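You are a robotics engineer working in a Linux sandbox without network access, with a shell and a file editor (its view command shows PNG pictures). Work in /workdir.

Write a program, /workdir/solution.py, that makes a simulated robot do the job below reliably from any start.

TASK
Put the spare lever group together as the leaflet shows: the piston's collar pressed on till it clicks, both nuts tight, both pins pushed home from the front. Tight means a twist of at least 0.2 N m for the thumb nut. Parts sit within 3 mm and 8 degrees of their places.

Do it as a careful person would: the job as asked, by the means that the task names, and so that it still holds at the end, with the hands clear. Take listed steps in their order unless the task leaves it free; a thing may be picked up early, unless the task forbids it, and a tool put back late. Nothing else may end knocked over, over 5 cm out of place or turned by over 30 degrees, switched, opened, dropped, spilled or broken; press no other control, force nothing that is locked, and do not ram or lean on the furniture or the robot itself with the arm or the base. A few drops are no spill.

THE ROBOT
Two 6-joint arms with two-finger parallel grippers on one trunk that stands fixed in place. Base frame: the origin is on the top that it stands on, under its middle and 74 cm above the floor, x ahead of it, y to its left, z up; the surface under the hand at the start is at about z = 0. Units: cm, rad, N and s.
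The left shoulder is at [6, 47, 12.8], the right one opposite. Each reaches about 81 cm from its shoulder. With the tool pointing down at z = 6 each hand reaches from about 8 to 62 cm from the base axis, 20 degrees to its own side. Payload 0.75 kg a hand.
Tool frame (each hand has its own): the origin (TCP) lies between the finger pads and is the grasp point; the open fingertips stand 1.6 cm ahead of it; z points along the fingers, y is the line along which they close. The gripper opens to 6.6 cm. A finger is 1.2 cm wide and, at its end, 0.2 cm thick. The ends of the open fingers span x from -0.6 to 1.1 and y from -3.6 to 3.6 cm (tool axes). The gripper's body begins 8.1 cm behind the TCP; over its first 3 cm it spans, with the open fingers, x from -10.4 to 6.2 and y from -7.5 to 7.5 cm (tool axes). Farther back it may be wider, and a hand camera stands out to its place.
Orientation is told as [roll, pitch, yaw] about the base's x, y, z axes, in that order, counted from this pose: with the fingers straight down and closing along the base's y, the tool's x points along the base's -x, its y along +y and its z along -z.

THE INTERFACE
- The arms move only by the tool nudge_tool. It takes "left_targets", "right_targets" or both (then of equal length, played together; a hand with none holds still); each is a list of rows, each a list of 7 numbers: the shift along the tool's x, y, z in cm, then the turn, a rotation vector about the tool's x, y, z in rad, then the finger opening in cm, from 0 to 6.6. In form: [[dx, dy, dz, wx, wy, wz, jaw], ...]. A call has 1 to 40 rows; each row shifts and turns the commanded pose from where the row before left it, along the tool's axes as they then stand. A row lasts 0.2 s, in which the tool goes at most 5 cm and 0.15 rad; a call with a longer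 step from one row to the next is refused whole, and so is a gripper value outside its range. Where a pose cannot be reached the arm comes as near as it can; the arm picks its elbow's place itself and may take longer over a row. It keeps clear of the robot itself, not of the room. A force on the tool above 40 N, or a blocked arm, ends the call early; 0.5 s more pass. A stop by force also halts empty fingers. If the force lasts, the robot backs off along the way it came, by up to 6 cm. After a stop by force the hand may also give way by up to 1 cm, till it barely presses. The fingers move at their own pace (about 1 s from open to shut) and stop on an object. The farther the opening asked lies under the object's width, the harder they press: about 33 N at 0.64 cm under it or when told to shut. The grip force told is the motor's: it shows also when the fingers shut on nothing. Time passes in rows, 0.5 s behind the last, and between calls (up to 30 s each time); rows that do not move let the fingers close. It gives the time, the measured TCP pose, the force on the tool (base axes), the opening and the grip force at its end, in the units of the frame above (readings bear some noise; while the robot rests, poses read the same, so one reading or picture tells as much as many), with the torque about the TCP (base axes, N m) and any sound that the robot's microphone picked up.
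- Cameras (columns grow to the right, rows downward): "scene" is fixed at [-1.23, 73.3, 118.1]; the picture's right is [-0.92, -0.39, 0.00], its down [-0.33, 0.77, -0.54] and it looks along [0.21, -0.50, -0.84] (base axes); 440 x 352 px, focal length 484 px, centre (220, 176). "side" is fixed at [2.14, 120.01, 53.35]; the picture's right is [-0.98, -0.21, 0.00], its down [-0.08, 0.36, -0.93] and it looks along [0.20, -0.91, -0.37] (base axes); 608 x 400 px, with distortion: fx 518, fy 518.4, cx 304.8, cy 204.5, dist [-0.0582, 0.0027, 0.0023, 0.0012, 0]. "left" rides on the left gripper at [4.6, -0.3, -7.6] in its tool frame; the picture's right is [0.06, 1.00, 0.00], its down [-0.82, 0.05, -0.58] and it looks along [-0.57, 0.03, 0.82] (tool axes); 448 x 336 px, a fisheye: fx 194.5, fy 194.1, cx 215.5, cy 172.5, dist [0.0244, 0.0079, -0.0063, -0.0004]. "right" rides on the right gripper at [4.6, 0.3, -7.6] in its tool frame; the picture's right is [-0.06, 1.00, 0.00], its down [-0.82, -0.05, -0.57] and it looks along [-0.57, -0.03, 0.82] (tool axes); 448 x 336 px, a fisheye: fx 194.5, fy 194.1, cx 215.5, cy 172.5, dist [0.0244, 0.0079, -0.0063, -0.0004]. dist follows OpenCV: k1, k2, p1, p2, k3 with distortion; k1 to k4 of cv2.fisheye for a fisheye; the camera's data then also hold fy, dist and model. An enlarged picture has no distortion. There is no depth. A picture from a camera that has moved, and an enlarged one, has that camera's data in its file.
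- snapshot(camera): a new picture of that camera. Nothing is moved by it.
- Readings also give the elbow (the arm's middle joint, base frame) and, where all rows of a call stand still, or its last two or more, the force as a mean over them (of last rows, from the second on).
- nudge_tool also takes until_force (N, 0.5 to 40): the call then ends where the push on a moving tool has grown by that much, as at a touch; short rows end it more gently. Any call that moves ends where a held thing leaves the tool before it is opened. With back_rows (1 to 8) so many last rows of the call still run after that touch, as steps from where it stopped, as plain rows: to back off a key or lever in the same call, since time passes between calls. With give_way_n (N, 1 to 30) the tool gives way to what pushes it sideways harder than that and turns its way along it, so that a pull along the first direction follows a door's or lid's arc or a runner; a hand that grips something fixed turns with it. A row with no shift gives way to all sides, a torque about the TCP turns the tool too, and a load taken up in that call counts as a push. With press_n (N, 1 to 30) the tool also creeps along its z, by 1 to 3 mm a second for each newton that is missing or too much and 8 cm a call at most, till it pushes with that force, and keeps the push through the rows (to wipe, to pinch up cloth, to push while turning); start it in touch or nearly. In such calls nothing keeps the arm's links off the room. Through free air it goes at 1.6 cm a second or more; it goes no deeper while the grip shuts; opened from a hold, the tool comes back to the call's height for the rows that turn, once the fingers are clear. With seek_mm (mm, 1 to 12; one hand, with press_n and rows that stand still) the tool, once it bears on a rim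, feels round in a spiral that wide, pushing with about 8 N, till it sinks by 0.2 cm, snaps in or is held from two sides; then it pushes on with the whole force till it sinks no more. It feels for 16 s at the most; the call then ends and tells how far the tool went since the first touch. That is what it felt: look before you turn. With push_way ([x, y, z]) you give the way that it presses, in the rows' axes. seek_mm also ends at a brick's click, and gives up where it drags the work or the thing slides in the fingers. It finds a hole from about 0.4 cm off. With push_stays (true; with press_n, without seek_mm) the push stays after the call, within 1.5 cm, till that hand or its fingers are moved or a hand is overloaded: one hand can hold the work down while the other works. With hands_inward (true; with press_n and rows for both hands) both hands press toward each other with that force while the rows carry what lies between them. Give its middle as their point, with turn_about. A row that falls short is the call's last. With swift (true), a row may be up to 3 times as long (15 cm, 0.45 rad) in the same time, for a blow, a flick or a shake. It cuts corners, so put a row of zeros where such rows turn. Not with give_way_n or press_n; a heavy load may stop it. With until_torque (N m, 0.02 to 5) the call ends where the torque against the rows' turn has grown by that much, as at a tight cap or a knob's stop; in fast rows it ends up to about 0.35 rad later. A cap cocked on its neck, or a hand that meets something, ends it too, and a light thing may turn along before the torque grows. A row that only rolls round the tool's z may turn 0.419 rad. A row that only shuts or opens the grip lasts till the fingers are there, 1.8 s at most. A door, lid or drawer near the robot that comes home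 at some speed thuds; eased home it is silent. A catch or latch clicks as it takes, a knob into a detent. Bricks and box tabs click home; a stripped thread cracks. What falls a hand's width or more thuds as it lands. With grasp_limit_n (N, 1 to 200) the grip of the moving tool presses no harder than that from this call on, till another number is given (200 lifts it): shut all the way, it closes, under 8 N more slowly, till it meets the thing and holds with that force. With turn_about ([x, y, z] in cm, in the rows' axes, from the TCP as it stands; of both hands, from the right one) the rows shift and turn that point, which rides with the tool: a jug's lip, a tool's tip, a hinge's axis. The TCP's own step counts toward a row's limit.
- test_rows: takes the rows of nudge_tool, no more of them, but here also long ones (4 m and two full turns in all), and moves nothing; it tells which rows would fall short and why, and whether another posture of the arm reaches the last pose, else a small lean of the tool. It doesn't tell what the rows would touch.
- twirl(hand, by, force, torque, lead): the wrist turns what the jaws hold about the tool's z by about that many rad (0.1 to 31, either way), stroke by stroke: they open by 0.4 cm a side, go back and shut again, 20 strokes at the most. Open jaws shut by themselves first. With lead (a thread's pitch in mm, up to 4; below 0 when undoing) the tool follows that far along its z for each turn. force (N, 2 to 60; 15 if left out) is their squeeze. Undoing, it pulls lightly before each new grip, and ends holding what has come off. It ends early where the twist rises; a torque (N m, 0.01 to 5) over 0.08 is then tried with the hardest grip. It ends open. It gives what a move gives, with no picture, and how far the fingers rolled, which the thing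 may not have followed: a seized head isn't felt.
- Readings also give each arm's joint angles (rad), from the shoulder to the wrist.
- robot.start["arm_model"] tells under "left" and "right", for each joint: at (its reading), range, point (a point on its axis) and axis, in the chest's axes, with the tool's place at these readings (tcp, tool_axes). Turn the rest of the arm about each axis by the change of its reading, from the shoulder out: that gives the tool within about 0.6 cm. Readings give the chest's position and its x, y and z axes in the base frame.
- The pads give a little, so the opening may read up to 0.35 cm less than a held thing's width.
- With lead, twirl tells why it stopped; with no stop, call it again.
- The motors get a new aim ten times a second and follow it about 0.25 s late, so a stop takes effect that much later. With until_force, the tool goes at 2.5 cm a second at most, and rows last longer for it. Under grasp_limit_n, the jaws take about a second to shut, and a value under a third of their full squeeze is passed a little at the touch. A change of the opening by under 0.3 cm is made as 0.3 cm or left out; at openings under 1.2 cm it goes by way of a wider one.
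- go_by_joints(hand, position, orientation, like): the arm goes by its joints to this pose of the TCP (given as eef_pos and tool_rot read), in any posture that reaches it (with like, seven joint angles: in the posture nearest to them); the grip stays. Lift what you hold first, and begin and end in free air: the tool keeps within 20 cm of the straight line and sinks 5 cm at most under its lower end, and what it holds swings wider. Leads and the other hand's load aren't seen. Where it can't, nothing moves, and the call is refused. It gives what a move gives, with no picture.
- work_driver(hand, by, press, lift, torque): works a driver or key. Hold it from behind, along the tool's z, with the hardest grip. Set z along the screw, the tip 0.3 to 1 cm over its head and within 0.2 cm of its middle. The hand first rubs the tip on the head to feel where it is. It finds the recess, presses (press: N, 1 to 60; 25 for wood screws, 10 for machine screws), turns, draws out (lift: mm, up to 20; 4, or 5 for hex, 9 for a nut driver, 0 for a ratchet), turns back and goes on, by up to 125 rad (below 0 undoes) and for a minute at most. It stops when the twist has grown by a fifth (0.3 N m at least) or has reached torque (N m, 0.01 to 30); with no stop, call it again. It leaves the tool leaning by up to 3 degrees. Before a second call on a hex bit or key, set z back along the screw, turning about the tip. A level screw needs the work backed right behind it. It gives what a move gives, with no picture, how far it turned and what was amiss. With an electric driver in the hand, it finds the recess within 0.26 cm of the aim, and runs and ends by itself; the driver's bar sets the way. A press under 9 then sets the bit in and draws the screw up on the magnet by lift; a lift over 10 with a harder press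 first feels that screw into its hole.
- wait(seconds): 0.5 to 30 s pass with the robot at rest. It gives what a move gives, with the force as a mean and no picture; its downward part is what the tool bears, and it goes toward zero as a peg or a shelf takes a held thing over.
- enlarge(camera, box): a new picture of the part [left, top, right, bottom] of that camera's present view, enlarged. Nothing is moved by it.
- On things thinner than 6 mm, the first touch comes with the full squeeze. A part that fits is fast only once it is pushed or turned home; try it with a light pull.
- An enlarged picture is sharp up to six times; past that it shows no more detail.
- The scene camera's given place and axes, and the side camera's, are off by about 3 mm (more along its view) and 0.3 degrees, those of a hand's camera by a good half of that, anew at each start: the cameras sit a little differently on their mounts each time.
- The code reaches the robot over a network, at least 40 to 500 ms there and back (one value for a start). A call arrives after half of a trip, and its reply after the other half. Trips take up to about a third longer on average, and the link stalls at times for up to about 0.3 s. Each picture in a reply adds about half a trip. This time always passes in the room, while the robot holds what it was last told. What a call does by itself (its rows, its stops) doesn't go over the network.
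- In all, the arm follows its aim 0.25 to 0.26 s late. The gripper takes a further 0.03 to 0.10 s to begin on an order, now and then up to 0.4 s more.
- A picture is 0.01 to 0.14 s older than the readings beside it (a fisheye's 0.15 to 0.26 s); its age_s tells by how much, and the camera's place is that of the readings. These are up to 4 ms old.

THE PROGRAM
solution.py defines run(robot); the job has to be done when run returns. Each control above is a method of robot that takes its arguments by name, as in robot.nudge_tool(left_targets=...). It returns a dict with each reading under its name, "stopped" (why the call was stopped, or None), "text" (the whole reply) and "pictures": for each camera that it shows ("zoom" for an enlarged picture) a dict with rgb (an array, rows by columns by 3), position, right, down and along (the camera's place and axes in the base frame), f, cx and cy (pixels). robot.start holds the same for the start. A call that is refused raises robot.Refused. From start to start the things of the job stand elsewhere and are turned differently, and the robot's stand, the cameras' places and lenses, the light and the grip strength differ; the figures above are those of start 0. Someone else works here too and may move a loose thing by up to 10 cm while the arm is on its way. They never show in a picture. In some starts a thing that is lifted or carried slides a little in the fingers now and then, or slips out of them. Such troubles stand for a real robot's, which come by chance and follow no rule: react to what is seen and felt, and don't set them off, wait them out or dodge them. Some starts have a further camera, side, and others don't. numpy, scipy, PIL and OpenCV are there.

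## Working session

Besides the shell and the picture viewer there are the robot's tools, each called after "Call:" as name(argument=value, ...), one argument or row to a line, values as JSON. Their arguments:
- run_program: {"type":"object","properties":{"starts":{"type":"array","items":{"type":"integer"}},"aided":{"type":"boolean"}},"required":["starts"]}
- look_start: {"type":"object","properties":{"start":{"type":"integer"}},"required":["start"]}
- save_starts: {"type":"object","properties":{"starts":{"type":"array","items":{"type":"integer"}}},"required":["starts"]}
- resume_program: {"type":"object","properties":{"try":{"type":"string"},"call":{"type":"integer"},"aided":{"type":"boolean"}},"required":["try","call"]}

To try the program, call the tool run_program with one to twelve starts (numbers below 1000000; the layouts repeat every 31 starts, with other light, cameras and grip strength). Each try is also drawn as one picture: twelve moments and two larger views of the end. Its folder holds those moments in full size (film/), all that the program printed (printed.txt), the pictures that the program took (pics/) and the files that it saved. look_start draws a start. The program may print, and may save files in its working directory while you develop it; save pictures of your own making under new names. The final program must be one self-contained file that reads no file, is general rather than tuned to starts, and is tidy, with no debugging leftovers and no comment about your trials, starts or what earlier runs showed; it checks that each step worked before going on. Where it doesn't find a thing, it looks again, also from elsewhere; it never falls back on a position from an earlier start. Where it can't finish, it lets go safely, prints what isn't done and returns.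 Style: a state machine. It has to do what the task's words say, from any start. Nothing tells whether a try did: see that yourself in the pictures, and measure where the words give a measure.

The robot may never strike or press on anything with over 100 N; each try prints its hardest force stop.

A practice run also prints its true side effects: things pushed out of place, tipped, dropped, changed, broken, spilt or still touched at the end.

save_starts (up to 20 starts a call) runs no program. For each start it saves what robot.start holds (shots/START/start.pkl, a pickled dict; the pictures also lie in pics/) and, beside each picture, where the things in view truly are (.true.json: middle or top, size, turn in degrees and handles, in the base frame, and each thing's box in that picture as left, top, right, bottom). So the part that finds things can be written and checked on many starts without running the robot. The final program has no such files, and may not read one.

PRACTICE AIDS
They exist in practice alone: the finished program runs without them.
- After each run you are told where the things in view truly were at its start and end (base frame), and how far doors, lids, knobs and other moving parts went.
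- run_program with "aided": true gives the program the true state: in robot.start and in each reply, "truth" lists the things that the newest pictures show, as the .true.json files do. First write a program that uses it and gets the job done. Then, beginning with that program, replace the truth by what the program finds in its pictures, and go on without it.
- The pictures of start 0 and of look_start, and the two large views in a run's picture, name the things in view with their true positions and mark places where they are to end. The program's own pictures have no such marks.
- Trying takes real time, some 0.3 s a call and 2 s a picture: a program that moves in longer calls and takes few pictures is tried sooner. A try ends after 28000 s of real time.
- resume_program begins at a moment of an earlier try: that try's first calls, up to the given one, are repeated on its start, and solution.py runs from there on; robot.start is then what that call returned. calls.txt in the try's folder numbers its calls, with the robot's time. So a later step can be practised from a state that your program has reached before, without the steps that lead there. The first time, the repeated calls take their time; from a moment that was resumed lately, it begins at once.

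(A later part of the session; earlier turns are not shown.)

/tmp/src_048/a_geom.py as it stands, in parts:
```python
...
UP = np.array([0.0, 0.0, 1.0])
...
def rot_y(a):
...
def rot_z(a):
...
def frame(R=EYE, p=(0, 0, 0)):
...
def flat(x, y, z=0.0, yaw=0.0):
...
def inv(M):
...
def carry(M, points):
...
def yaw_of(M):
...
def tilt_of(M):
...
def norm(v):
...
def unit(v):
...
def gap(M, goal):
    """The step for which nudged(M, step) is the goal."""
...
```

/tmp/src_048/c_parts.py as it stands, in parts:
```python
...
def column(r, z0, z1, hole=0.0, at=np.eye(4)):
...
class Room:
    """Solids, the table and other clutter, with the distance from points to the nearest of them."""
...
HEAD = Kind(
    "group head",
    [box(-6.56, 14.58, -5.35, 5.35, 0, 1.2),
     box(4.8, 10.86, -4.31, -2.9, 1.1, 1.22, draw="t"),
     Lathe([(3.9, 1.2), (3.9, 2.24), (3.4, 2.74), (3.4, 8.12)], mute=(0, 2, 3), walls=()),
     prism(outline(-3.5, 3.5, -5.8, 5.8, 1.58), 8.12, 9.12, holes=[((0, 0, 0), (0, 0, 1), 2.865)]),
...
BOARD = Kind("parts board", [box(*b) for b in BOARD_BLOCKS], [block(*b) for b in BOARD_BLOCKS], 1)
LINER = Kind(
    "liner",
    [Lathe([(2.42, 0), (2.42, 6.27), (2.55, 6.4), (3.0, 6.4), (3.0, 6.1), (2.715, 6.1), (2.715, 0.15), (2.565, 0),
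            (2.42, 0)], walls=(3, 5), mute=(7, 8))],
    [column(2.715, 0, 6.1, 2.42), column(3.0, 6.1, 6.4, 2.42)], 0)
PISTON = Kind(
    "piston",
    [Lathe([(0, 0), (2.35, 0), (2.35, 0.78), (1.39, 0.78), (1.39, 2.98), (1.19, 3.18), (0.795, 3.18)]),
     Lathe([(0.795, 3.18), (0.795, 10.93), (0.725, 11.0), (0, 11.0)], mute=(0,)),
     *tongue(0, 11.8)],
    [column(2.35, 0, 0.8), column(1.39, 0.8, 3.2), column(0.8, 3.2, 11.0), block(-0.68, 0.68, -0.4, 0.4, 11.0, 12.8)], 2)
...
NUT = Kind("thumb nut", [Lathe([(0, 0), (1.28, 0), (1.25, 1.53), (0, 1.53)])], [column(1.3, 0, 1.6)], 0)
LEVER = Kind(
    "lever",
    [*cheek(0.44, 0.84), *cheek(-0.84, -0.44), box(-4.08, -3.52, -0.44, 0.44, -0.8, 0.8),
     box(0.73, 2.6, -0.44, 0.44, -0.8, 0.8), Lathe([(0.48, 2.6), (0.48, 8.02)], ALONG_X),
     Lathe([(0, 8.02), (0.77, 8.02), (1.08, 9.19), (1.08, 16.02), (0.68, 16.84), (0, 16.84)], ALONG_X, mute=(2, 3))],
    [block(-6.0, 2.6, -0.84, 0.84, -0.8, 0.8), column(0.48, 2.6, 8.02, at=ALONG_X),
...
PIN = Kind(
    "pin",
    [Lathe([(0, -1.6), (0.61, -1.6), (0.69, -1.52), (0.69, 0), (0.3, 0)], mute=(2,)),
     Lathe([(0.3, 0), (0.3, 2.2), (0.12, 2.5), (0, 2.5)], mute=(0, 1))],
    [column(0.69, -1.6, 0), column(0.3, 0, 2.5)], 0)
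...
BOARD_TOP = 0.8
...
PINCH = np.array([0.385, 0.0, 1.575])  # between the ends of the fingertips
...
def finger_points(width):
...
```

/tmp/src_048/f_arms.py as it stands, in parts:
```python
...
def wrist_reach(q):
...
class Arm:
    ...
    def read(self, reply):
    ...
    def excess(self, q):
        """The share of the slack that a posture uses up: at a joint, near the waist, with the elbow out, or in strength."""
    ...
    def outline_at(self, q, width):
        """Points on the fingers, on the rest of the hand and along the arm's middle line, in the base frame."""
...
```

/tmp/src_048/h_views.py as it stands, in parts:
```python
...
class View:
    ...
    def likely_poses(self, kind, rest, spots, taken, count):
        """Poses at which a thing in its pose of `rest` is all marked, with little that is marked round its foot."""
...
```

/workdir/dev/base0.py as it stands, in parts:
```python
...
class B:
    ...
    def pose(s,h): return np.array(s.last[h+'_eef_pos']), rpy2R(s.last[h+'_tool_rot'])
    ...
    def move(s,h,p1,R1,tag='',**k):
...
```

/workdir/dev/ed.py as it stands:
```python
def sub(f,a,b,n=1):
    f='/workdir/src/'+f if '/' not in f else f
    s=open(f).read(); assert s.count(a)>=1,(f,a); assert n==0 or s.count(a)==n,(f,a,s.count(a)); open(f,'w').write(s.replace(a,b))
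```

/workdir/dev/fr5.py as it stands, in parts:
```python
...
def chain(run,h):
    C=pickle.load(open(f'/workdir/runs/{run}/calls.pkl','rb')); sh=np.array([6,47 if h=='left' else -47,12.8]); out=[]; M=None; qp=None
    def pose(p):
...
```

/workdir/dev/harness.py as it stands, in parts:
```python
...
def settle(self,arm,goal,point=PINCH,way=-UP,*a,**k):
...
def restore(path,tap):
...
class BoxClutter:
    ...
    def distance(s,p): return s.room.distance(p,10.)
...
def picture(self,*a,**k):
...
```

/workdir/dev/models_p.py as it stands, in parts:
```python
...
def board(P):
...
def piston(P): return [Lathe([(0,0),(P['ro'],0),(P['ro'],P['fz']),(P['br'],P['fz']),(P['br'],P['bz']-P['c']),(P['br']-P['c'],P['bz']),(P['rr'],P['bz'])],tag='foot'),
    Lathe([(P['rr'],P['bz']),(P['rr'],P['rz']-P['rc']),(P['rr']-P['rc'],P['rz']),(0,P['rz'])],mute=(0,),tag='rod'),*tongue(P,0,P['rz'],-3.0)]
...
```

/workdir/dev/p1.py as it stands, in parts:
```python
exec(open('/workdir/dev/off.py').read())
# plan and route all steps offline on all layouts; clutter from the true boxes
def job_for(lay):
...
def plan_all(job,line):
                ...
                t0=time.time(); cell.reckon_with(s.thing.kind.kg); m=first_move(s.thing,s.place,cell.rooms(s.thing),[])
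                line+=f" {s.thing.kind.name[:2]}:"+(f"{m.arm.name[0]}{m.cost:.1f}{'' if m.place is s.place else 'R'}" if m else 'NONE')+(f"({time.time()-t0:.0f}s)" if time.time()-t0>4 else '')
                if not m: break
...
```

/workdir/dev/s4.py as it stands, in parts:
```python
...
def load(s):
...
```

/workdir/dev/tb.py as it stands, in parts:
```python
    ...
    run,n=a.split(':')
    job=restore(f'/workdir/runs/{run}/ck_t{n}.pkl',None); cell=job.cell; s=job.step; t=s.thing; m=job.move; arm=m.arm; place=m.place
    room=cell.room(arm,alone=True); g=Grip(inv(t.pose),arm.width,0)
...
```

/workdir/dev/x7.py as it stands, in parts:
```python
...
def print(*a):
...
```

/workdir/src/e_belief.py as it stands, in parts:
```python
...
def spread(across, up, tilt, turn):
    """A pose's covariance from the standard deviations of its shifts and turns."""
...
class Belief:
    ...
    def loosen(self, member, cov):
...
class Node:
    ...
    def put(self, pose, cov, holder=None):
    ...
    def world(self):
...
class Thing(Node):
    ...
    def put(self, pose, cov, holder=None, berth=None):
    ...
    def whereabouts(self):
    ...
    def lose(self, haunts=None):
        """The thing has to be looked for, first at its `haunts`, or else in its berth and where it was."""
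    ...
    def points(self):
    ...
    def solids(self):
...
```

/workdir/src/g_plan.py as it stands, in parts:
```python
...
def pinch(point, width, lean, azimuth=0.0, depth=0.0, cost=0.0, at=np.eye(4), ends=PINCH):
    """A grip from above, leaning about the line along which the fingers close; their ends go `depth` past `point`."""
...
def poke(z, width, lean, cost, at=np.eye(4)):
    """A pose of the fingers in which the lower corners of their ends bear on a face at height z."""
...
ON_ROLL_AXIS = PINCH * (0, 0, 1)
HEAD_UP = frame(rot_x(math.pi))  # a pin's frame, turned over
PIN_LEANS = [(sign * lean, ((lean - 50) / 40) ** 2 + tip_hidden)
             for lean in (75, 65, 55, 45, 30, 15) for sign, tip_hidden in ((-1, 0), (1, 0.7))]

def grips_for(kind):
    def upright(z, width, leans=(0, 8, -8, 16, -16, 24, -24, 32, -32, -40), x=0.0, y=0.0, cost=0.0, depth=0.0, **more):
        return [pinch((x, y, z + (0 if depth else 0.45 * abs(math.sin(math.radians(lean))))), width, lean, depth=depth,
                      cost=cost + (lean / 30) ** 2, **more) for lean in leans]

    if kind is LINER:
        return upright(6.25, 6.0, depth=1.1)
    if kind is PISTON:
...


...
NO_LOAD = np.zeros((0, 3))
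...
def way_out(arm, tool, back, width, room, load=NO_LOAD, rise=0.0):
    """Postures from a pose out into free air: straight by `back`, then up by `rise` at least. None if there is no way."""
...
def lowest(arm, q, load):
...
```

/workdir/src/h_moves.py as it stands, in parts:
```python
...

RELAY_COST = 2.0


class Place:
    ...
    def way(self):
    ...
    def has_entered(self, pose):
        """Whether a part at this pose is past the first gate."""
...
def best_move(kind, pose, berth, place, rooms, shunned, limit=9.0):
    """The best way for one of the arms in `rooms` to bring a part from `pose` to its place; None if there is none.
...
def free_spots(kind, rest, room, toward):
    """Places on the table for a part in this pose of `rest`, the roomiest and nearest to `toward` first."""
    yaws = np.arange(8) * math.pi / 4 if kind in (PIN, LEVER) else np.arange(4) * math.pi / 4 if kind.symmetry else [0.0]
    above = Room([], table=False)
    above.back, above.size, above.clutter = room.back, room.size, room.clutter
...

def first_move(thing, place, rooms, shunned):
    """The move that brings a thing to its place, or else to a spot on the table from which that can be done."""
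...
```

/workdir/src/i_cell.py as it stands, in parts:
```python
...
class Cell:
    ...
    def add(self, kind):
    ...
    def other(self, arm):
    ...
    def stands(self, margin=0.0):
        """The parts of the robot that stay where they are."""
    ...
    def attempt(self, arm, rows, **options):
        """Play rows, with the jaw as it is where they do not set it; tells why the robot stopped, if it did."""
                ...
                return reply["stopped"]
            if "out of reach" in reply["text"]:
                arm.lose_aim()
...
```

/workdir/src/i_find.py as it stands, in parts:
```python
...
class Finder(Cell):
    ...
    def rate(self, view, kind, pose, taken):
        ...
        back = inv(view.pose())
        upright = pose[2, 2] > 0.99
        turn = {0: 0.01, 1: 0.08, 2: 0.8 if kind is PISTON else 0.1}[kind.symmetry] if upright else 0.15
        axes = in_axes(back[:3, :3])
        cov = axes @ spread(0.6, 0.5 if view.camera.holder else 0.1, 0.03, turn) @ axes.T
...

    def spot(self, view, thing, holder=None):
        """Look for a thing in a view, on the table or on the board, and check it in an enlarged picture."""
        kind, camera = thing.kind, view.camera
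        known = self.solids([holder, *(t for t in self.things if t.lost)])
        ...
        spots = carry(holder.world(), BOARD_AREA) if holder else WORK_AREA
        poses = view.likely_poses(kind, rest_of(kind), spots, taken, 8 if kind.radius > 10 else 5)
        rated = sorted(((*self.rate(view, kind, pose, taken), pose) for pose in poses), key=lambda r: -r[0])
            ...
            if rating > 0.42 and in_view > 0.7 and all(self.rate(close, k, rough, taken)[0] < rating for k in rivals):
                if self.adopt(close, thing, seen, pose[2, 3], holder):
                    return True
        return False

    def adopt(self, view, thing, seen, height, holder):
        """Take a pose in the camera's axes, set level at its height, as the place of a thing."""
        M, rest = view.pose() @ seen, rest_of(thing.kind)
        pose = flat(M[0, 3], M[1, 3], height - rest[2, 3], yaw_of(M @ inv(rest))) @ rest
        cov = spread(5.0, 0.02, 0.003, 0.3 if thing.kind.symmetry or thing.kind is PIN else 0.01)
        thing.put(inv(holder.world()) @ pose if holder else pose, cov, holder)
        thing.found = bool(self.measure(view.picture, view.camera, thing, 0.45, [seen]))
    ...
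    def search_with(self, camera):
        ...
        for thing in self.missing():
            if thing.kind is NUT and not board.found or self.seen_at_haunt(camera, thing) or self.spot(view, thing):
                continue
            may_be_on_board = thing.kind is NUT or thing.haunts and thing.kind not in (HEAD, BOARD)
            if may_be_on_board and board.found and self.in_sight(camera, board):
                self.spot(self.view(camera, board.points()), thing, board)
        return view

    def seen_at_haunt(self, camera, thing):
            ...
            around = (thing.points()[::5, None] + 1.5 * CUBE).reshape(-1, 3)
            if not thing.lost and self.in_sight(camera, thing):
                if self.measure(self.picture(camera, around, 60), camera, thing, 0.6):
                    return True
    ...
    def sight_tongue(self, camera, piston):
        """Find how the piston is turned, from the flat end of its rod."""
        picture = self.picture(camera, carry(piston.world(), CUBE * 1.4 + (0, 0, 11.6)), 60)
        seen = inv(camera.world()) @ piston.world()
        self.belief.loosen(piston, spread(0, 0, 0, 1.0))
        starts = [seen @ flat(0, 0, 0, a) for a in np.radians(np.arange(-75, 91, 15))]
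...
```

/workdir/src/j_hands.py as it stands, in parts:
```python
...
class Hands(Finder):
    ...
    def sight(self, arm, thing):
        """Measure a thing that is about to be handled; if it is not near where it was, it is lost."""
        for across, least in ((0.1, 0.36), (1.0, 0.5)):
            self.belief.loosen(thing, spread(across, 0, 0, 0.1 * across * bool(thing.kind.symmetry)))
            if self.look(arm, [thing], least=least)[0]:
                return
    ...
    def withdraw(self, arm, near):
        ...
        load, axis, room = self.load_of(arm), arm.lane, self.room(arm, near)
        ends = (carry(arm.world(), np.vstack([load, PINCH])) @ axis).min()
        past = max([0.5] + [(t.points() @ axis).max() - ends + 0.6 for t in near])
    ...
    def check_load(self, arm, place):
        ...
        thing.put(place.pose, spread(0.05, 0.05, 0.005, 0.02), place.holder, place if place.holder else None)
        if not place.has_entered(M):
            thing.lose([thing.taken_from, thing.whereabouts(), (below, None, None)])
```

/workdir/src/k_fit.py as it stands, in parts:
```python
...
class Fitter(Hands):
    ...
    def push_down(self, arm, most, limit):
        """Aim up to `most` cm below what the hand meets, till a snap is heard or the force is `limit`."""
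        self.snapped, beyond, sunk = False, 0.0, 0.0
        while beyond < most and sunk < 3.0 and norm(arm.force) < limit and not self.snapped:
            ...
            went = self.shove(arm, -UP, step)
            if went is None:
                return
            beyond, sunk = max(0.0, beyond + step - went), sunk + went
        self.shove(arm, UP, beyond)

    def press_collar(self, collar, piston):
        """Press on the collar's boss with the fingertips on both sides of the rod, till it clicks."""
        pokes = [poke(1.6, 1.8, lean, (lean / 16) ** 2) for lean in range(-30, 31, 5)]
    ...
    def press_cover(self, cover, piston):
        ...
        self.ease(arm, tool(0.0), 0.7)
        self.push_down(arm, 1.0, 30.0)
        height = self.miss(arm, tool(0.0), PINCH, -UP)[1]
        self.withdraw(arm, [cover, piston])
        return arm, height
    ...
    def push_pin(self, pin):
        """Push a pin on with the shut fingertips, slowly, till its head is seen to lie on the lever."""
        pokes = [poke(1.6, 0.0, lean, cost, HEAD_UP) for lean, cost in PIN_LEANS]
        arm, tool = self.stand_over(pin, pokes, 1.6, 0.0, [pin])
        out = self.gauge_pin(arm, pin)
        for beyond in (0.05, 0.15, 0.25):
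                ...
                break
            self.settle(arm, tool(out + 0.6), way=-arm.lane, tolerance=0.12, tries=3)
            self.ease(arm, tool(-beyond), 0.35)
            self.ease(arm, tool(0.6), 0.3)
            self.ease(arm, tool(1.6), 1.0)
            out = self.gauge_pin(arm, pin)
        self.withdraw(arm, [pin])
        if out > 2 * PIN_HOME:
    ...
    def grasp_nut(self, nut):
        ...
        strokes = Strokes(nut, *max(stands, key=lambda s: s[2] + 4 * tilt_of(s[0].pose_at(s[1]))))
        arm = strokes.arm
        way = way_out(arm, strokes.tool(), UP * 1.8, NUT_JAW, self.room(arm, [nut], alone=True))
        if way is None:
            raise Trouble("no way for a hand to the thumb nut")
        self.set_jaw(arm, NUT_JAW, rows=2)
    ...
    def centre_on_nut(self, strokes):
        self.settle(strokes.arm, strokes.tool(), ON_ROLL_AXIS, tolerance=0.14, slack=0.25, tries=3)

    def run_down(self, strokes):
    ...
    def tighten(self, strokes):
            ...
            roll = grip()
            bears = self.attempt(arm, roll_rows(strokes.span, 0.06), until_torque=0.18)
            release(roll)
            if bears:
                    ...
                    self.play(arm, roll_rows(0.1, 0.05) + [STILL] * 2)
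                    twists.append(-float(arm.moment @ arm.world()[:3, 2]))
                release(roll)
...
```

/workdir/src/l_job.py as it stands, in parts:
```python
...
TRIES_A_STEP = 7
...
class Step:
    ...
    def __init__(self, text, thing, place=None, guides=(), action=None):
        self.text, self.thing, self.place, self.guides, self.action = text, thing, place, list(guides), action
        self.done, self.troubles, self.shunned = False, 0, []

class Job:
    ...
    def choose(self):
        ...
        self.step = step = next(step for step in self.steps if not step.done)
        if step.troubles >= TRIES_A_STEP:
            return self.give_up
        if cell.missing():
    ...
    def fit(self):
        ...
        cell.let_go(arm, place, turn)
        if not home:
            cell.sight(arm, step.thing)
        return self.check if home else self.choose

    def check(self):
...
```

```bash
cd /workdir; cat > /tmp/t4.py <<'E'
exec(open('/workdir/dev/off.py').read())
np.set_printoptions(precision=2,suppress=True)
for run,n in (('049_start14',734),('049_start25',1026)):
    C=pickle.load(open(f'/workdir/runs/{run}/calls.pkl','rb'))
    c=[c for c in C if 'out of reach' in str(c)[:6000] or 'blocked' in str(c)[:6000]][:1]
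    s=str(c); i=max(s.find('out of reach'),s.find('blocked')); print(s[max(0,i-250):i+250].replace('\\n',' | '))
    job=restore(f'/workdir/runs/{run}/ck_t{n}.pkl',None); cell=job.cell; arm=cell.arms[1]
    print(arm.reading,'excess',arm.excess(arm.q),'wrist reach',wrist_reach(arm.q))
    f,p,l=arm.outline_at(arm.q,arm.width)
    for name,room in (('stands',Room(cell.stands(),table=False)),('solids',Room(cell.solids(),table=False)),('clutter',Room([column(1,-50,-49)],cell.clutter,table=False))):
        print(name,[ (round(room.distance(x,10.).min(),2), np.round(x[room.distance(x,10.).argmin()],1)) for x in (f,p,l)])
E
python3 /tmp/t4.py; python3 - <<'E'
import json,glob
T={t['name']:t for f in glob.glob('/workdir/shots/25/pics/*.true.json') for t in json.load(open(f))['things']}
for n,t in T.items():
    if 'leaf' in n: print(t)
E
```

```text
3], 'right_wrist_force': [1.3, -0.5, 4.4], 'right_moment': [0.15, 0.06, 0.17], 'right_width': 2.75, 'right_finger_force': 0.2, 'right_joint angles': [-0.529, -0.126, 0.0, 2.616, 1.114, 0.956, 1.649], 'right_elbow': [7.91, -48.11, 43.29], 'right hand out of reach, approached as far as the arm can': "row 5 (row 5: the arm would meet the robot's body; short by 0.6 cm and 0.0 rad)", "right joints allow a turn about the tool's z of": [1.396, -4.712], 'chest position': [0.01, 0.0, 12.81], 'chest axes'
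[-0.53 -0.13  2.62  1.11  0.96  1.65] excess -1.774561590980439 wrist reach 20.174703394468374
stands [(np.float64(10.0), array([ 33.1, -45.1,   3.9])), (np.float64(4.72), array([ 16.6, -50.3,   8.9])), (np.float64(10.0), array([  7.2, -47.7,  33.1]))]
solids [(np.float64(1.72), array([ 33. , -45. ,   3.9])), (np.float64(5.91), array([ 21.9, -51.9,   5.7])), (np.float64(10.0), array([  7.2, -47.7,  33.1]))]
clutter [(np.float64(10.0), array([ 33.1, -45.1,   3.9])), (np.float64(10.0), array([ 31.9, -56.8,   9.8])), (np.float64(10.0), array([  7.2, -47.7,  33.1]))]
 2.78], [-0.011343627756971841, -0.7551217551881138, 0.020232155203501634, 0.00017959246490353417, -0.000483548201751504, 4.5447473474841074e-05, 2.78], [0.0, 0.0, 0.0, 0.0, 0.0, 0.0, 2.78]]}, {'stopped': 'stopped in row 13 (right hand): the arm was blocked (hand on something outside); the commanded pose is now the measured one', 't': 1698.7, 'left_eef_pos': [26.09, 47.3, 29.86], 'left_tool_rot': [0.0, -0.007, -0.025], 'left_wrist_force': [0.2, 0.7, 0.3], 'left_moment': [0.0, 0.0, 0.0], 'left_wi
[0.43 0.71 1.35 1.63 1.4  2.74] excess -1.631437582781543 wrist reach 50.6153900920236
stands [(np.float64(10.0), array([46.9, -4.7, 14.4])), (np.float64(10.0), array([ 51. , -16. ,   9.1])), (np.float64(10.0), array([ 20.6, -40.2,  25.3]))]
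solids [(np.float64(0.09), array([45.9, -4.9, 14.5])), (np.float64(4.49), array([ 46.2, -14.4,  15.3])), (np.float64(10.0), array([ 20.6, -40.2,  25.3]))]
clutter [(np.float64(6.65), array([ 50.2, -13.6,  12.2])), (np.float64(2.61), array([ 55. , -14.2,  14.8])), (np.float64(6.73), array([ 51.8, -25.5,  17.4]))]
```

```bash
cd /workdir; cat > /tmp/t4.py <<'E'
exec(open('/workdir/dev/off.py').read())
np.set_printoptions(precision=2,suppress=True)
run='049_start25'
C=pickle.load(open(f'/workdir/runs/{run}/calls.pkl','rb'))
job=restore(f'/workdir/runs/{run}/ck_t1026.pkl',None); cell=job.cell; arm=cell.arms[1]; pin=job.step.thing
i=[k for k,c in enumerate(C) if 'blocked' in str(c[-1].get('stopped'))][0]
print(np.array(C[i][1]['right_targets'])[:,:3].T)
arm.read(dict(C[i-1][-1])); print(arm.q, arm.world()[:3], job.move.grip.pose[:3,2])
axis=job.step.place.way(); ends=(carry(arm.world(),PINCH)@axis); past=(pin.points()@axis).max()-ends+.6; print('past',past)
for d in (3.6,3.0,2.5,past,.6*past):
    print(d,[ (w and len(w)) for r in (cell.room(arm),cell.room(arm,[pin])) for w in [way_out(arm,arm.world(),axis*d,arm.width,r,NO_LOAD,2.0)]])
E
python3 /tmp/t4.py
```

```text
Traceback (most recent call last):
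  File "/tmp/t4.py", line 7, in <module>
    print(np.array(C[i][1]['right_targets'])[:,:3].T)
                   ~~~~~~~^^^^^^^^^^^^^^^^^
TypeError: string indices must be integers, not 'str'
```

```bash
cd /workdir; sed -i "s/C\[i\]\[1\]\['right_targets'\]/C[i][-2]['right_targets']/" /tmp/t4.py; python3 /tmp/t4.py
```

```text
[[ 0.82  0.72 -0.07 -0.01  0.   -0.01  0.   -0.01 -0.   -0.01 -0.   -0.01  0.  ]
 [ 0.77  0.   -2.68 -0.76 -0.75 -0.76 -0.75 -0.76 -0.75 -0.76 -0.75 -0.76  0.  ]
 [-0.41 -0.35  0.16  0.02  0.02  0.02  0.02  0.02  0.02  0.02  0.02  0.02  0.  ]]
[0.46 0.71 1.46 1.69 1.4  2.53] [[ 0.97  0.01 -0.25 44.92]
 [ 0.25  0.    0.97 -6.02]
 [ 0.01 -1.    0.   14.83]] [-0.91  0.    0.42]
past 1.6233843152861227
3.6 [7, 7]
3.0 [7, 6]
2.5 [7, 7]
1.6233843152861227 [8, 8]
0.9740305891716736 [None, None]
```

```bash
cd /workdir; sed -n 1,100p src/h_views.py; grep -n "rest_of" src/*.py | cut -c1-60; python3 dev/mont.py /tmp/m.png 3 420 runs/049_start13/v0155.jpg runs/049_start13/v0163.jpg runs/049_start13/film/*11* ; ls runs/049_start13/film runs/049_start13/pics | head -30
```

```text
# ---------------------------------------------------------------- what stands out from the table

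def grid(*ranges):
    return np.stack(np.meshgrid(*(np.arange(*r) for r in ranges), indexing="ij"), -1).astype(float)


WORK_AREA = grid((2, 56.1, 0.5), (-52, 52.1, 0.5), (0, 1)).reshape(-1, 3)
TALLEST = 19.5  # of the things on the table, but for leaflets and walls
LEAFLET_SLOPE = 0.28  # a leaflet that stands on the table leans back by at least this much


def hues(rgb):
    """How green, how warm and how bright each pixel is."""
    r, g, b = np.log(cv2.GaussianBlur(rgb.astype(np.float32), (0, 0), 0.6) + 3).transpose(2, 0, 1)
    return np.dstack([g - (r + b) / 2, r - b, g])


class View:
    """A picture, with the pixels that show the bare table, dark things, and anything but the robot."""

    def __init__(self, picture, camera, robot_solids):
        self.picture, self.camera = picture, camera
        self.reading = camera.holder and camera.holder.reading.copy()
        self.open = ~self.covered(robot_solids, 2)
        if camera.holder:
            tips = picture.project(carry(inv(camera.pose), [PINCH + (0, s * camera.holder.width / 2, 0) for s in (-1, 1)]))
            v, u = np.indices(self.open.shape)
            margin = 0.03 * picture.f[0]
            between = (u > tips[0, 0] + margin) & (u < tips[1, 0] - margin) & (v < picture.centre[1] + 0.5 * picture.f[0])
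            self.open &= between | (v < tips[:, 1].min() - margin)
        hue = hues(picture.rgb)
        if camera.table_hue is None:
            seen = self.sample(hue, WORK_AREA[::7])[self.sample(self.open, WORK_AREA[::7])]
            near = (seen[:, 0] > 0.07) & (seen[:, 0] < 0.25) & (seen[:, 1] < 0.8)
            for _ in range(3):
                camera.table_hue = np.median(seen[near], 0) if near.any() else None
                near = near.any() and (np.abs(seen - camera.table_hue) < (0.05, 0.12, 0.6)).all(1)
        off = hue - (9.0 if camera.table_hue is None else camera.table_hue)
        unlike = (off[..., 0] / 0.06) ** 2 + (off[..., 1] / 0.16) ** 2
        like = ((unlike < 0.5) & (np.abs(off[..., 2]) < 0.7)).astype(np.float32)
        shade = cv2.GaussianBlur(off[..., 2].astype(np.float32) * like, (0, 0), 9) / (cv2.GaussianBlur(like, (0, 0), 9) + 0.01)
        lighter = off[..., 2] - shade
        self.table = unlike + (lighter / 0.42) ** 2 < 1
        self.dark = ~self.table & (lighter < -0.1) & (off[..., 1] < 0.3 + 0.3 * lighter ** 2)

    def pose(self):
        """Where the camera was, by what is known now."""
        arm = self.camera.holder
        return arm.pose_at(self.reading + arm.offsets) @ self.camera.pose if arm else self.camera.pose

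    def sample(self, image, points):
        """The image's values at points of the base frame; zero for those outside the picture."""
        local = carry(inv(self.pose()), points)
        uv = self.picture.project(local)
        inside = self.picture.shows(uv, 1) & (local[..., 2] > 1)
        u, v = np.moveaxis(np.round(uv * inside[..., None]).astype(int), -1, 0)
        return image[v, u] * inside.reshape(inside.shape + (1,) * (image.ndim - 2))

    def covered(self, solids, margin):
        """The pixels that these solids cover."""
        image, back = np.zeros(self.picture.rgb.shape[:2], np.uint8), inv(self.pose())
        for solid in solids:
            points = carry(back, solid_skin(solid, 3.0))
            uv = self.picture.project(points[points[:, 2] > 0.2 * np.linalg.norm(points, axis=1)])
            if len(uv) > 2:
                cv2.fillConvexPoly(image, cv2.convexHull(np.round(uv).astype(np.int32)), 1)
        return cv2.dilate(image, np.ones((2 * margin + 1,) * 2)) > 0

    def marks(self, kind):
        """The pixels that may show a part of this kind."""
        if kind in (SEAL, NUT):
            return self.dark
        return ~self.table & ~self.dark if kind is SPACER else ~self.table

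    def lacks(self, thing):
        """Whether the bare table shows where a thing is believed to stand."""
        points = thing.points()
        seen = self.sample(self.open, points)
        bare = self.sample(cv2.erode(self.table.astype(np.uint8), np.ones((3, 3))) > 0, points)
        return seen.mean() > 0.5 and bare[seen].mean() > (0.15 if thing.kind in (HEAD, BOARD) else 0.5)

    def likely_poses(self, kind, rest, spots, taken, count):
        """Poses at which a thing in its pose of `rest` is all marked, with little that is marked round its foot."""
        marks, usable = self.marks(kind), self.open & ~taken
        play = max(1, round(0.3 * self.picture.f[0] / max(self.pose()[2, 3], 40.0)))
        wide = cv2.dilate(marks.astype(np.uint8), np.ones((2 * play + 1,) * 2)) > 0
        body = carry(rest, kind.points)
        inner = body[np.random.default_rng(0).permutation(len(body))[:60]]
        foot = body[body[:, 2] < body[:, 2].min() + 1.3] * (1, 1, 0)
        ways = np.array([rot_z(a)[:, 0] for a in np.arange(24) * math.pi / 12])
        rim = np.array([foot[r > r.max() - 0.02].mean(0) for r in ways @ foot.T]) + ways
        upright = rest[2, 2] > 0.99
        span = 0.0 if upright and kind.symmetry != 1 and kind is not COVER else math.pi * (1 if kind is COVER else 2)
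        spots = spots[::1 if kind.radius < 10 else 3]
        spots = spots[self.sample(wide & usable, spots + inner[np.argmin(np.linalg.norm(inner, axis=1))])]
        eye, rated = self.pose()[:3, 3], []
        for yaw in np.arange(0, span + 0.01, 1.1 / min(kind.radius, 11.0)):
            R, here = rot_z(yaw).T, spots
            for point in inner[:12] @ R:
                here = here[~self.sample(self.open & ~wide, here + point)]
src/c_parts.py:179:def rest_of(kind):
src/h_moves.py:109:    spots = free_spots(kind, rest_of(kind
src/i_find.py:43:        poses = view.likely_poses(kind, res
src/i_find.py:62:        M, rest = view.pose() @ seen, rest_
src/j_hands.py:200:        for rest, limit in itertools.prod
src/j_hands.py:245:        arm.held, M, rest = None, thing.w
runs/049_start13/film:
00_0s.png
01_34s.png
02_53s.png
03_80s.png
04_97s.png
05_137s.png
06_168s.png
07_218s.png
08_250s.png
09_320s.png
10_354s.png
11_393s.png

runs/049_start13/pics:
000_left.json
000_left.png
000_right.json
000_right.png
000_scene.json
000_scene.png
000_side.json
000_side.png
003_zoom.json
003_zoom.png
006_zoom.json
006_zoom.png
008_zoom.json
008_zoom.png
013_zoom.json
```

```bash
cd /workdir; sed -n 100,118p src/h_views.py; python3 - <<'E'
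import pickle
C=pickle.load(open('/workdir/runs/049_start13/calls.pkl','rb'))
seen=set()
for k,c in enumerate(C):
    for t in c[-1].get('truth',[]) or []:
        if 'liner' in t['name']:
            key=(tuple(t['centre']),t.get('tilt'),t.get('yaw'))
            if key not in seen: seen.add(key); print(k,c[-1]['t'],t)
E
```

```text
                here = here[~self.sample(self.open & ~wide, here + point)]
            here = here[self.sample(usable, here[:, None] + inner[:12] @ R).mean(1) > 0.6]
            sight = eye - here
            facing = -(sight @ (ways @ R).T) * body[:, 2].max() < sight[:, 2:]
            bare = (self.sample(usable & ~marks, here[:, None] + rim @ R) & facing).sum(1) / facing.sum(1)
            here, bare = here[bare > 0.35], bare[bare > 0.35]
            seen = self.sample(usable, here[:, None] + inner @ R)
            filled = (self.sample(wide, here[:, None] + inner @ R) & seen).sum(1) / (seen.sum(1) + 0.5)
            score = filled ** 4 * bare
            rated += [(score[i], flat(*here[i], yaw) @ rest) for i in np.argsort(-score)[:20 if span else 400]]
        picked = []
        for score, pose in sorted(rated, key=lambda r: -r[0]):
            if len(picked) < count and score > 0.3 and all(
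                    np.linalg.norm(carry(pose, inner) - carry(other, inner), axis=1).mean() > max(2.2, 0.4 * kind.radius)
                    for other in picked):
                picked.append(pose)
        return picked

    def overlap(self, kind, pose, others):
0 1.3 {'name': 'cylinder liner', 'centre': [20.6, 3.1, 3.2], 'size': [6.0, 6.0, 6.4], 'yaw': -56.0, 'tilt': 0, 'foot_top_z': [0.0, 6.4]}
94 118.4 {'name': 'cylinder liner', 'centre': [16.8, 6.7, 3.2], 'size': [6.0, 6.0, 6.4], 'yaw': -55.0, 'tilt': 0, 'foot_top_z': [0.0, 6.4]}Traceback (most recent call last):
  File "<stdin>", line 8, in <module>
KeyError: 't'
```

View /tmp/m.png

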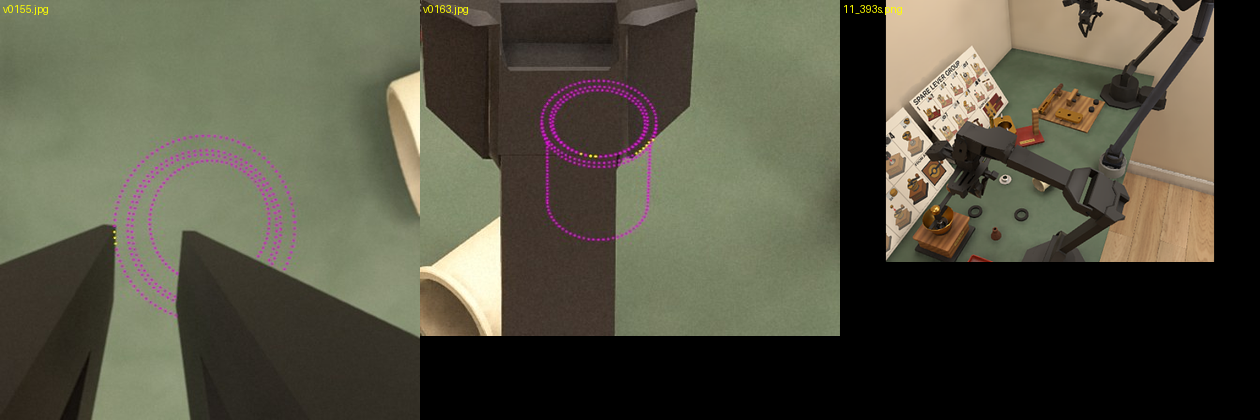

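```bash
cd /workdir; cat > /tmp/e1.py <<'E'
exec(open('dev/ed.py').read())
# tipped parts
sub('c_parts.py','''def rest_of(kind):
''','''def lying_on(low_rim, high_rim):
    """The pose in which a turned part lies on two of its rims, each given by its radius and its z."""
    R = rot_y(math.atan2(high_rim[1] - low_rim[1], high_rim[0] - low_rim[0])) @ rot_z(math.pi / 2)
    return frame(R, UP * (R[2] @ (0, low_rim[0], -low_rim[1])))


TIPPED = {LINER: lying_on((2.715, 0.15), (3.0, 6.1)), PISTON: lying_on((2.35, 0.78), (0.795, 10.93))}


def stands_up(pose):
    return pose[2, 2] > 0.9


def rest_of(kind):
''')
sub('g_plan.py','''def grips_for(kind):
''','''def grips_for(kind, pose):
''')
sub('g_plan.py','''    if kind is LINER:
        return upright(6.25''','''    if kind in TIPPED and not stands_up(pose):
        z, width, depth = (3.4, 5.43, 0.9) if kind is LINER else (4.3, 1.6, 0.6)
        return upright(z, width, [s * lean for lean in (30, 40, 50, 60, 70) for s in (1, -1)], depth=depth,
                       azimuth=math.pi / 2, usual=45)
    if kind is LINER:
        return upright(6.25''')
sub('g_plan.py','''    def upright(z, width, leans=(0, 8, -8, 16, -16, 24, -24, 32, -32, -40), x=0.0, y=0.0, cost=0.0, depth=0.0, **more):
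        return [pinch((x, y, z + (0 if depth else 0.45 * abs(math.sin(math.radians(lean))))), width, lean, depth=depth,
                      cost=cost + (lean / 30) ** 2, **more) for lean in leans]
''','''    """The grips for a part of this kind that lies at this pose."""
    def upright(z, width, leans=USUAL_LEANS, x=0.0, y=0.0, cost=0.0, depth=0.0, usual=0, **more):
        return [pinch((x, y, z + (0 if depth else 0.45 * abs(math.sin(math.radians(lean))))), width, lean, depth=depth,
                      cost=cost + ((abs(lean) - usual) / 30) ** 2, **more) for lean in leans]
''')
sub('g_plan.py','''HEAD_UP = frame''','''USUAL_LEANS = (0, 8, -8, 16, -16, 24, -24, 32, -32, -40)
HEAD_UP = frame''')
sub('h_moves.py','grips_for(kind)','grips_for(kind, pose)')
sub('i_find.py','''        upright = pose[2, 2] > 0.99
        turn = {0: 0.01, 1: 0.08, 2: 0.8 if kind is PISTON else 0.1}[kind.symmetry] if upright else 0.15
''','''        turn = {0: 0.01, 1: 0.08, 2: 0.8 if kind is PISTON else 0.1}[kind.symmetry] if stands_up(pose) else 0.15
''')
sub('h_views.py','''        upright = rest[2, 2] > 0.99
        span = 0.0 if upright and kind.symmetry''','''        span = 0.0 if stands_up(rest) and kind.symmetry''')
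sub('i_find.py','''    def spot(self, view, thing, holder=None):
        """Look for a thing in a view, on the table or on the board, and check it in an enlarged picture."""
''','''    def spot(self, view, thing, rest, holder=None):
        """Look for a thing in this pose of `rest`, on the table or on the board, and check it in an enlarged picture."""
''')
sub('i_find.py','view.likely_poses(kind, rest_of(kind), spots,','view.likely_poses(kind, rest, spots,')
sub('i_find.py','''                if self.adopt(close, thing, seen, pose[2, 3], holder):
''','''                if self.adopt(close, thing, seen, rest, holder):
''')
sub('i_find.py','''    def adopt(self, view, thing, seen, height, holder):
        """Take a pose in the camera's axes, set level at its height, as the place of a thing."""
        M, rest = view.pose() @ seen, rest_of(thing.kind)
        pose = flat(M[0, 3], M[1, 3], height - rest[2, 3], yaw_of(M @ inv(rest))) @ rest
        cov = spread(5.0, 0.02, 0.003, 0.3 if thing.kind.symmetry or thing.kind is PIN else 0.01)
''','''    def adopt(self, view, thing, seen, rest, holder):
        """Take a pose in the camera's axes, set level on its top, as the place of a thing."""
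        M = view.pose() @ seen
        pose = flat(M[0, 3], M[1, 3], BOARD_TOP if holder else 0.0, yaw_of(M @ inv(rest))) @ rest
        cov = spread(5.0, 0.02, 0.003, 0.3 if thing.kind.symmetry or not stands_up(rest) else 0.01)
''')
sub('i_find.py','''            if thing.kind is NUT and not board.found or self.seen_at_haunt(camera, thing) or self.spot(view, thing):
                continue
            may_be_on_board = thing.kind is NUT or thing.haunts and thing.kind not in (HEAD, BOARD)
            if may_be_on_board and board.found and self.in_sight(camera, board):
                self.spot(self.view(camera, board.points()), thing, board)
''','''            kind = thing.kind
            rests = [rest_of(kind)] + ([TIPPED[kind]] if thing.haunts and kind in TIPPED else [])
            if (kind is NUT and not board.found or self.seen_at_haunt(camera, thing)
                    or any(self.spot(view, thing, rest) for rest in rests)):
                continue
            if (kind is NUT or thing.haunts and kind not in (HEAD, BOARD)) and board.found and self.in_sight(camera, board):
                self.spot(self.view(camera, board.points()), thing, rests[0], board)
''')
sub('i_find.py','''            if not thing.lost and self.in_sight(camera, thing):
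''','''            if not thing.lost and self.in_sight(camera, thing) and not self.is_hidden(camera, thing):
''')
sub('i_find.py','''        """Find how the piston is turned, from the flat end of its rod."""
''','''        """Find how the piston is turned, from the flat end of its rod."""
        if not stands_up(piston.world()):
            return
''')
sub('j_hands.py','''        for across, least in ((0.1, 0.36), (1.0, 0.5)):
            self.belief.loosen(thing, spread(across, 0, 0, 0.1 * across * bool(thing.kind.symmetry)))
''','''        turn_shows = thing.kind.symmetry > 0 or not (thing.berth or stands_up(thing.world()))
        for across, least in ((0.1, 0.36), (1.0, 0.5)):
            self.belief.loosen(thing, spread(across, 0, 0, 0.1 * across * turn_shows))
''')
# the place is a haunt only for a part that was over it
sub('j_hands.py','''        if not place.has_entered(M):
            thing.lose([thing.taken_from, thing.whereabouts(), (below, None, None)])''','''        if not place.has_entered(M):
            over_place = norm((M - place.world())[:2, 3]) < 1.5
            thing.lose([thing.taken_from, (below, None, None)] + [thing.whereabouts()] * int(over_place))''')
# withdraw by the fingers' outline
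sub('j_hands.py','np.vstack([load, PINCH])) @ axis).min()','np.vstack([load, finger_points(arm.width)])) @ axis).min()')
# felt height at the deepest point
sub('k_fit.py','''        """Aim up to `most` cm below what the hand meets, till a snap is heard or the force is `limit`."""
''','''        """Aim up to `most` cm below what the hand meets, till a snap is heard or the force is `limit`, then ease off.

        Gives the tool's pose at its lowest.
        """
''')
sub('k_fit.py','''            if went is None:
                return
            beyond, sunk = max(0.0, beyond + step - went), sunk + went
        self.shove(arm, UP, beyond)
''','''            if went is None:
                return arm.world()
            beyond, sunk = max(0.0, beyond + step - went), sunk + went
        deepest = arm.world()
        self.shove(arm, UP, beyond)
        return deepest
''')
sub('k_fit.py','''        self.push_down(arm, 1.0, 30.0)
        height = self.miss(arm, tool(0.0), PINCH, -UP)[1]
''','''        height = carry(self.push_down(arm, 1.0, 30.0), PINCH)[2] - carry(tool(0.0), PINCH)[2]
''')
# pins are gauged through the open fingers
sub('k_fit.py','''        pokes = [poke(1.6, 0.0, lean, cost, HEAD_UP) for lean, cost in PIN_LEANS]
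        arm, tool = self.stand_over(pin, pokes, 1.6, 0.0, [pin])
''','''        pokes = [poke(1.6, 2.4, lean, cost, HEAD_UP) for lean, cost in PIN_LEANS]
        arm, tool = self.stand_over(pin, pokes, 1.6, 2.4, [pin])
''')
sub('k_fit.py','''            self.settle(arm, tool(out + 0.6), way''','''            self.set_jaw(arm, 0.0, rows=3)
            self.settle(arm, tool(out + 0.6), way''')
sub('k_fit.py','''            self.ease(arm, tool(1.6), 1.0)
''','''            self.ease(arm, tool(1.6), 1.0)
            self.set_jaw(arm, 2.4, rows=3)
''')
# nuts
sub('k_fit.py','''        self.settle(strokes.arm, strokes.tool(), ON_ROLL_AXIS, tolerance=0.14, slack=0.25, tries=3)
''','''        for tolerance, slack in ((0.14, 0.25), (0.25, 0.35)):
            self.settle(strokes.arm, strokes.tool(), ON_ROLL_AXIS, tolerance=tolerance, slack=slack, tries=3)
''')
sub('k_fit.py','''        arm = strokes.arm

        def grip():''','''        arm = strokes.arm
        bending = 0.25 * norm(strokes.axes[:2, 2])  # a leaning hand spends this much of its twist on the stud

        def grip():''')
sub('k_fit.py','twists.append(-float(arm.moment @ arm.world()[:3, 2]))','twists.append(-float(arm.moment @ arm.world()[:3, 2]) - bending)')
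sub('k_fit.py','''            bears = self.attempt(arm, roll_rows(strokes.span, 0.06), until_torque=0.18)
''','''            bears = self.attempt(arm, roll_rows(strokes.span, 0.06), until_torque=0.18) and arm.width > 2.0
''')
E
python3 /tmp/e1.py; grep -n "spot" dev/harness.py | head; cat > /tmp/t5.py <<'E'
import sys; sys.argv=sys.argv[:1]
exec(open('/workdir/dev/p1.py').read())
for k,P in TIPPED.items(): print(k.name,np.round(P[:3],2).tolist(),math.degrees(tilt_of(P)),carry(P,k.points)[:,2].min())
rng=np.random.default_rng(1)
for lay in (13,0,3,7,9,21,30,6):
    line=str(lay)
    for si in (0,1):
        job=job_for(lay); cell=job.cell; s=job.steps[si]; t=s.thing; c=t.pose[:3,3].copy(); line+=' '+t.kind.name
        if si: job.steps[0].thing.put(job.steps[0].place.pose,spread(.1,.1,.01,.01),job.head,job.steps[0].place)
        n=0
        while n<4:
            P=flat(*(c[:2]+rng.normal(0,5,2)),0,rng.uniform(0,6.3))@TIPPED[t.kind]
            if cell.room(cell.arms[0],[t],alone=True).distance(carry(P,t.kind.points)+UP*.5).min()<0.2: continue
            n+=1; t.put(P,spread(.1,.1,.01,.01)); t0=time.time(); m=first_move(t,s.place,cell.rooms(t),[])
            line+=' '+(f"{m.arm.name[0]}{m.cost:.1f}{'' if m.place is s.place else 'R'}" if m else f'NONE@{P[0,3]:.0f},{P[1,3]:.0f},{math.degrees(math.atan2(P[1,2],P[0,2])):.0f}')+(f"({time.time()-t0:.0f}s)" if time.time()-t0>4 else '')
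    print(line,flush=True)
E
python3 /tmp/t5.py
```

```text
149:traced(Finder,'spot','go_to_station','search','search_with')
liner [[0.0, -0.05, 1.0, 0.0], [1.0, 0.0, 0.0, 0.0], [-0.0, 1.0, 0.05, 2.7]] 87.25767629214997 0.02007923075153073
piston [[-0.0, 0.15, 0.99, 0.0], [1.0, 0.0, 0.0, 0.0], [-0.0, 0.99, -0.15, 2.44]] 98.71010317314591 -0.01554279359002031
13 liner l0.3R l1.4R NONE@18,6,-162(12s) NONE@22,3,-166(13s) piston l4.4R NONE@44,24,-89(5s) l5.0R l1.3R
0 liner NONE@45,16,-10(9s) l0.6R NONE@45,25,-29(9s) l1.9R piston NONE@44,35,-52(4s) l3.8R l4.6R l7.3R
3 liner l0.7R l0.5R l0.3R l0.6R piston l1.6R l1.3R NONE@49,23,-28(5s) l1.3R
7 liner l0.5R r0.7R l1.5R l1.2R piston NONE@40,26,156(4s) NONE@52,24,-68(5s) l1.6R NONE@40,33,93(5s)
9 liner l0.6R l0.6R l0.6R l0.4R piston NONE@27,26,133(5s) l1.5R l1.3R l3.9R
21 liner l6.2R l0.8R l1.3R(4s) l5.9R piston NONE@40,40,107(4s) NONE@54,30,141(4s) NONE@45,32,143(4s) NONE@50,39,-3(4s)
30 liner l0.3R NONE@36,30,-178(10s) NONE@38,21,-9(9s) NONE@34,24,160(10s) piston NONE@52,33,6(6s) l2.1R l1.9R l1.1R
6 liner l0.6R NONE@39,10,-157(11s) l0.4R l2.6R piston l2.0R l2.5R l1.9R l1.8R
```

```bash
cd /workdir; cat > /tmp/e1.py <<'E'
exec(open('dev/ed.py').read())
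sub('g_plan.py','for lean in (30, 40, 50, 60, 70) for s in (1, -1)]','for lean in range(30, 121, 10) for s in (1, -1)]')
sub('g_plan.py','''        return upright(z, width, [s * lean for lean in range(30, 121, 10) for s in (1, -1)], depth=depth,
                       azimuth=math.pi / 2, usual=45)
''','''        return [pinch((0, 0, z), width, sign * lean, math.pi / 2, depth, ((lean - 45) / 50) ** 2)
                for lean in range(30, 121, 10) for sign in (1, -1)]
''')
sub('g_plan.py','''    def upright(z, width, leans=USUAL_LEANS, x=0.0, y=0.0, cost=0.0, depth=0.0, usual=0, **more):''','''    def upright(z, width, leans=USUAL_LEANS, x=0.0, y=0.0, cost=0.0, depth=0.0, **more):''')
sub('g_plan.py','cost=cost + ((abs(lean) - usual) / 30) ** 2, **more)','cost=cost + (lean / 30) ** 2, **more)')
sub('h_moves.py','''    yaws = np.arange(8) * math.pi / 4 if kind in (PIN, LEVER) else np.arange(4) * math.pi / 4 if kind.symmetry else [0.0]
''','''    yaws = np.arange(8 if kind is LEVER or not stands_up(rest) else 4 if kind.symmetry else 1) * math.pi / 4
''')
s=open('src/h_moves.py').read()
i=s.index('def first_move')
s=s[:i]+'''def unlike(spots, count):
    """The first few of these spots that differ much from each other."""
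    picked = []
    for spot in spots:
        if len(picked) < count and all(norm(gap(spot.pose, other.pose) * (1, 1, 1, 8, 8, 8)) > 6 for other in picked):
            picked.append(spot)
    return picked


def first_move(thing, place, rooms, shunned):
    """The move that brings a thing to its place, or else to a spot on the table from which that can be done.

    A tipped part that cannot be set upright from where it lies is first laid down with its top toward the shoulder.
    """
    kind, pose, room = thing.kind, thing.world(), next(iter(rooms.values()))
    best = best_move(kind, pose, thing.berth, place, rooms, shunned)
    cost = best.cost if best else math.inf
    if cost < 3.0:
        return best
    tipped = kind in TIPPED and not stands_up(pose)
    for count, spot in enumerate(unlike(free_spots(kind, rest_of(kind), room, RELAY_AREA), 8 if tipped else 24)):
        if count < 4 or best is None:
            first = best_move(kind, pose, thing.berth, spot, rooms, shunned, min(9.0, cost - RELAY_COST))
            left = first and min(9.0, cost - RELAY_COST - first.cost)
            second = first and best_move(kind, spot.pose, None, place, rooms, shunned, left)
            if second:
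                best, cost = first, first.cost + second.cost + RELAY_COST
    for spot in unlike(free_spots(kind, TIPPED[kind], room, RELAY_AREA), 40) if tipped and best is None else ():
        facing = {arm: rooms[arm] for arm in rooms if unit(arm.shoulder - spot.pose[:3, 3]) @ spot.pose[:3, 2] > 0.75}
        best = best or best_move(kind, pose, None, spot, facing, shunned)
    return best
'''
s=s.replace('RELAY_COST = 2.0\n','RELAY_COST, RELAY_AREA = 2.0, np.array([18.0, 0.0])\n')
open('src/h_moves.py','w').write(s)
sub('l_job.py','self.done, self.troubles, self.shunned = False, 0, []','self.done, self.troubles, self.relays, self.shunned = False, 0, 0, []')
sub('l_job.py','''        if not home:
            cell.sight(arm, step.thing)
        return self.check if home else self.choose
''','''        if home:
            return self.check
        step.relays += 1
        cell.sight(arm, step.thing)
        return self.choose
''')
sub('l_job.py','''        if step.troubles >= TRIES_A_STEP:
''','''        if max(step.troubles, step.relays) >= TRIES_A_STEP:
''')
E
python3 /tmp/e1.py; timeout 560 python3 /tmp/t5.py
```

```text
liner [[0.0, -0.05, 1.0, 0.0], [1.0, 0.0, 0.0, 0.0], [-0.0, 1.0, 0.05, 2.7]] 87.25767629214997 0.02007923075153073
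piston [[-0.0, 0.15, 0.99, 0.0], [1.0, 0.0, 0.0, 0.0], [-0.0, 0.99, -0.15, 2.44]] 98.71010317314591 -0.01554279359002031
13 liner l0.3R l1.4R l0.8R(9s) l0.4R(9s) piston l3.9R l0.7R l4.6R l1.1R
0 liner l1.2R(9s) l0.6R l1.4R(9s) l1.7R(4s) piston l1.7R l3.8R l4.6R l7.3R
3 liner l0.5R l0.5R l0.3R l0.6R piston l1.6R l1.1R l5.0R l1.2R
7 liner l0.5R r0.7R l1.4R l1.1R piston l1.1R l1.9R l1.4R NONE@40,33,93(9s)
9 liner l0.5R l0.5R l0.6R l0.4R piston l0.8R l1.4R l1.1R l3.4R
21 liner l5.8R(4s) l0.6R(5s) l1.2R(5s) l5.5R(4s) piston NONE@40,40,107(5s) l0.5R l2.2R l1.0R
30 liner l0.3R l0.4R(8s) l0.7R(7s) l0.8R(8s) piston l2.8R l1.7R l1.5R l0.9R
6 liner l0.6R l1.7R(9s) l0.4R l2.5R(4s) piston l1.5R l2.0R l1.4R l1.5R
```

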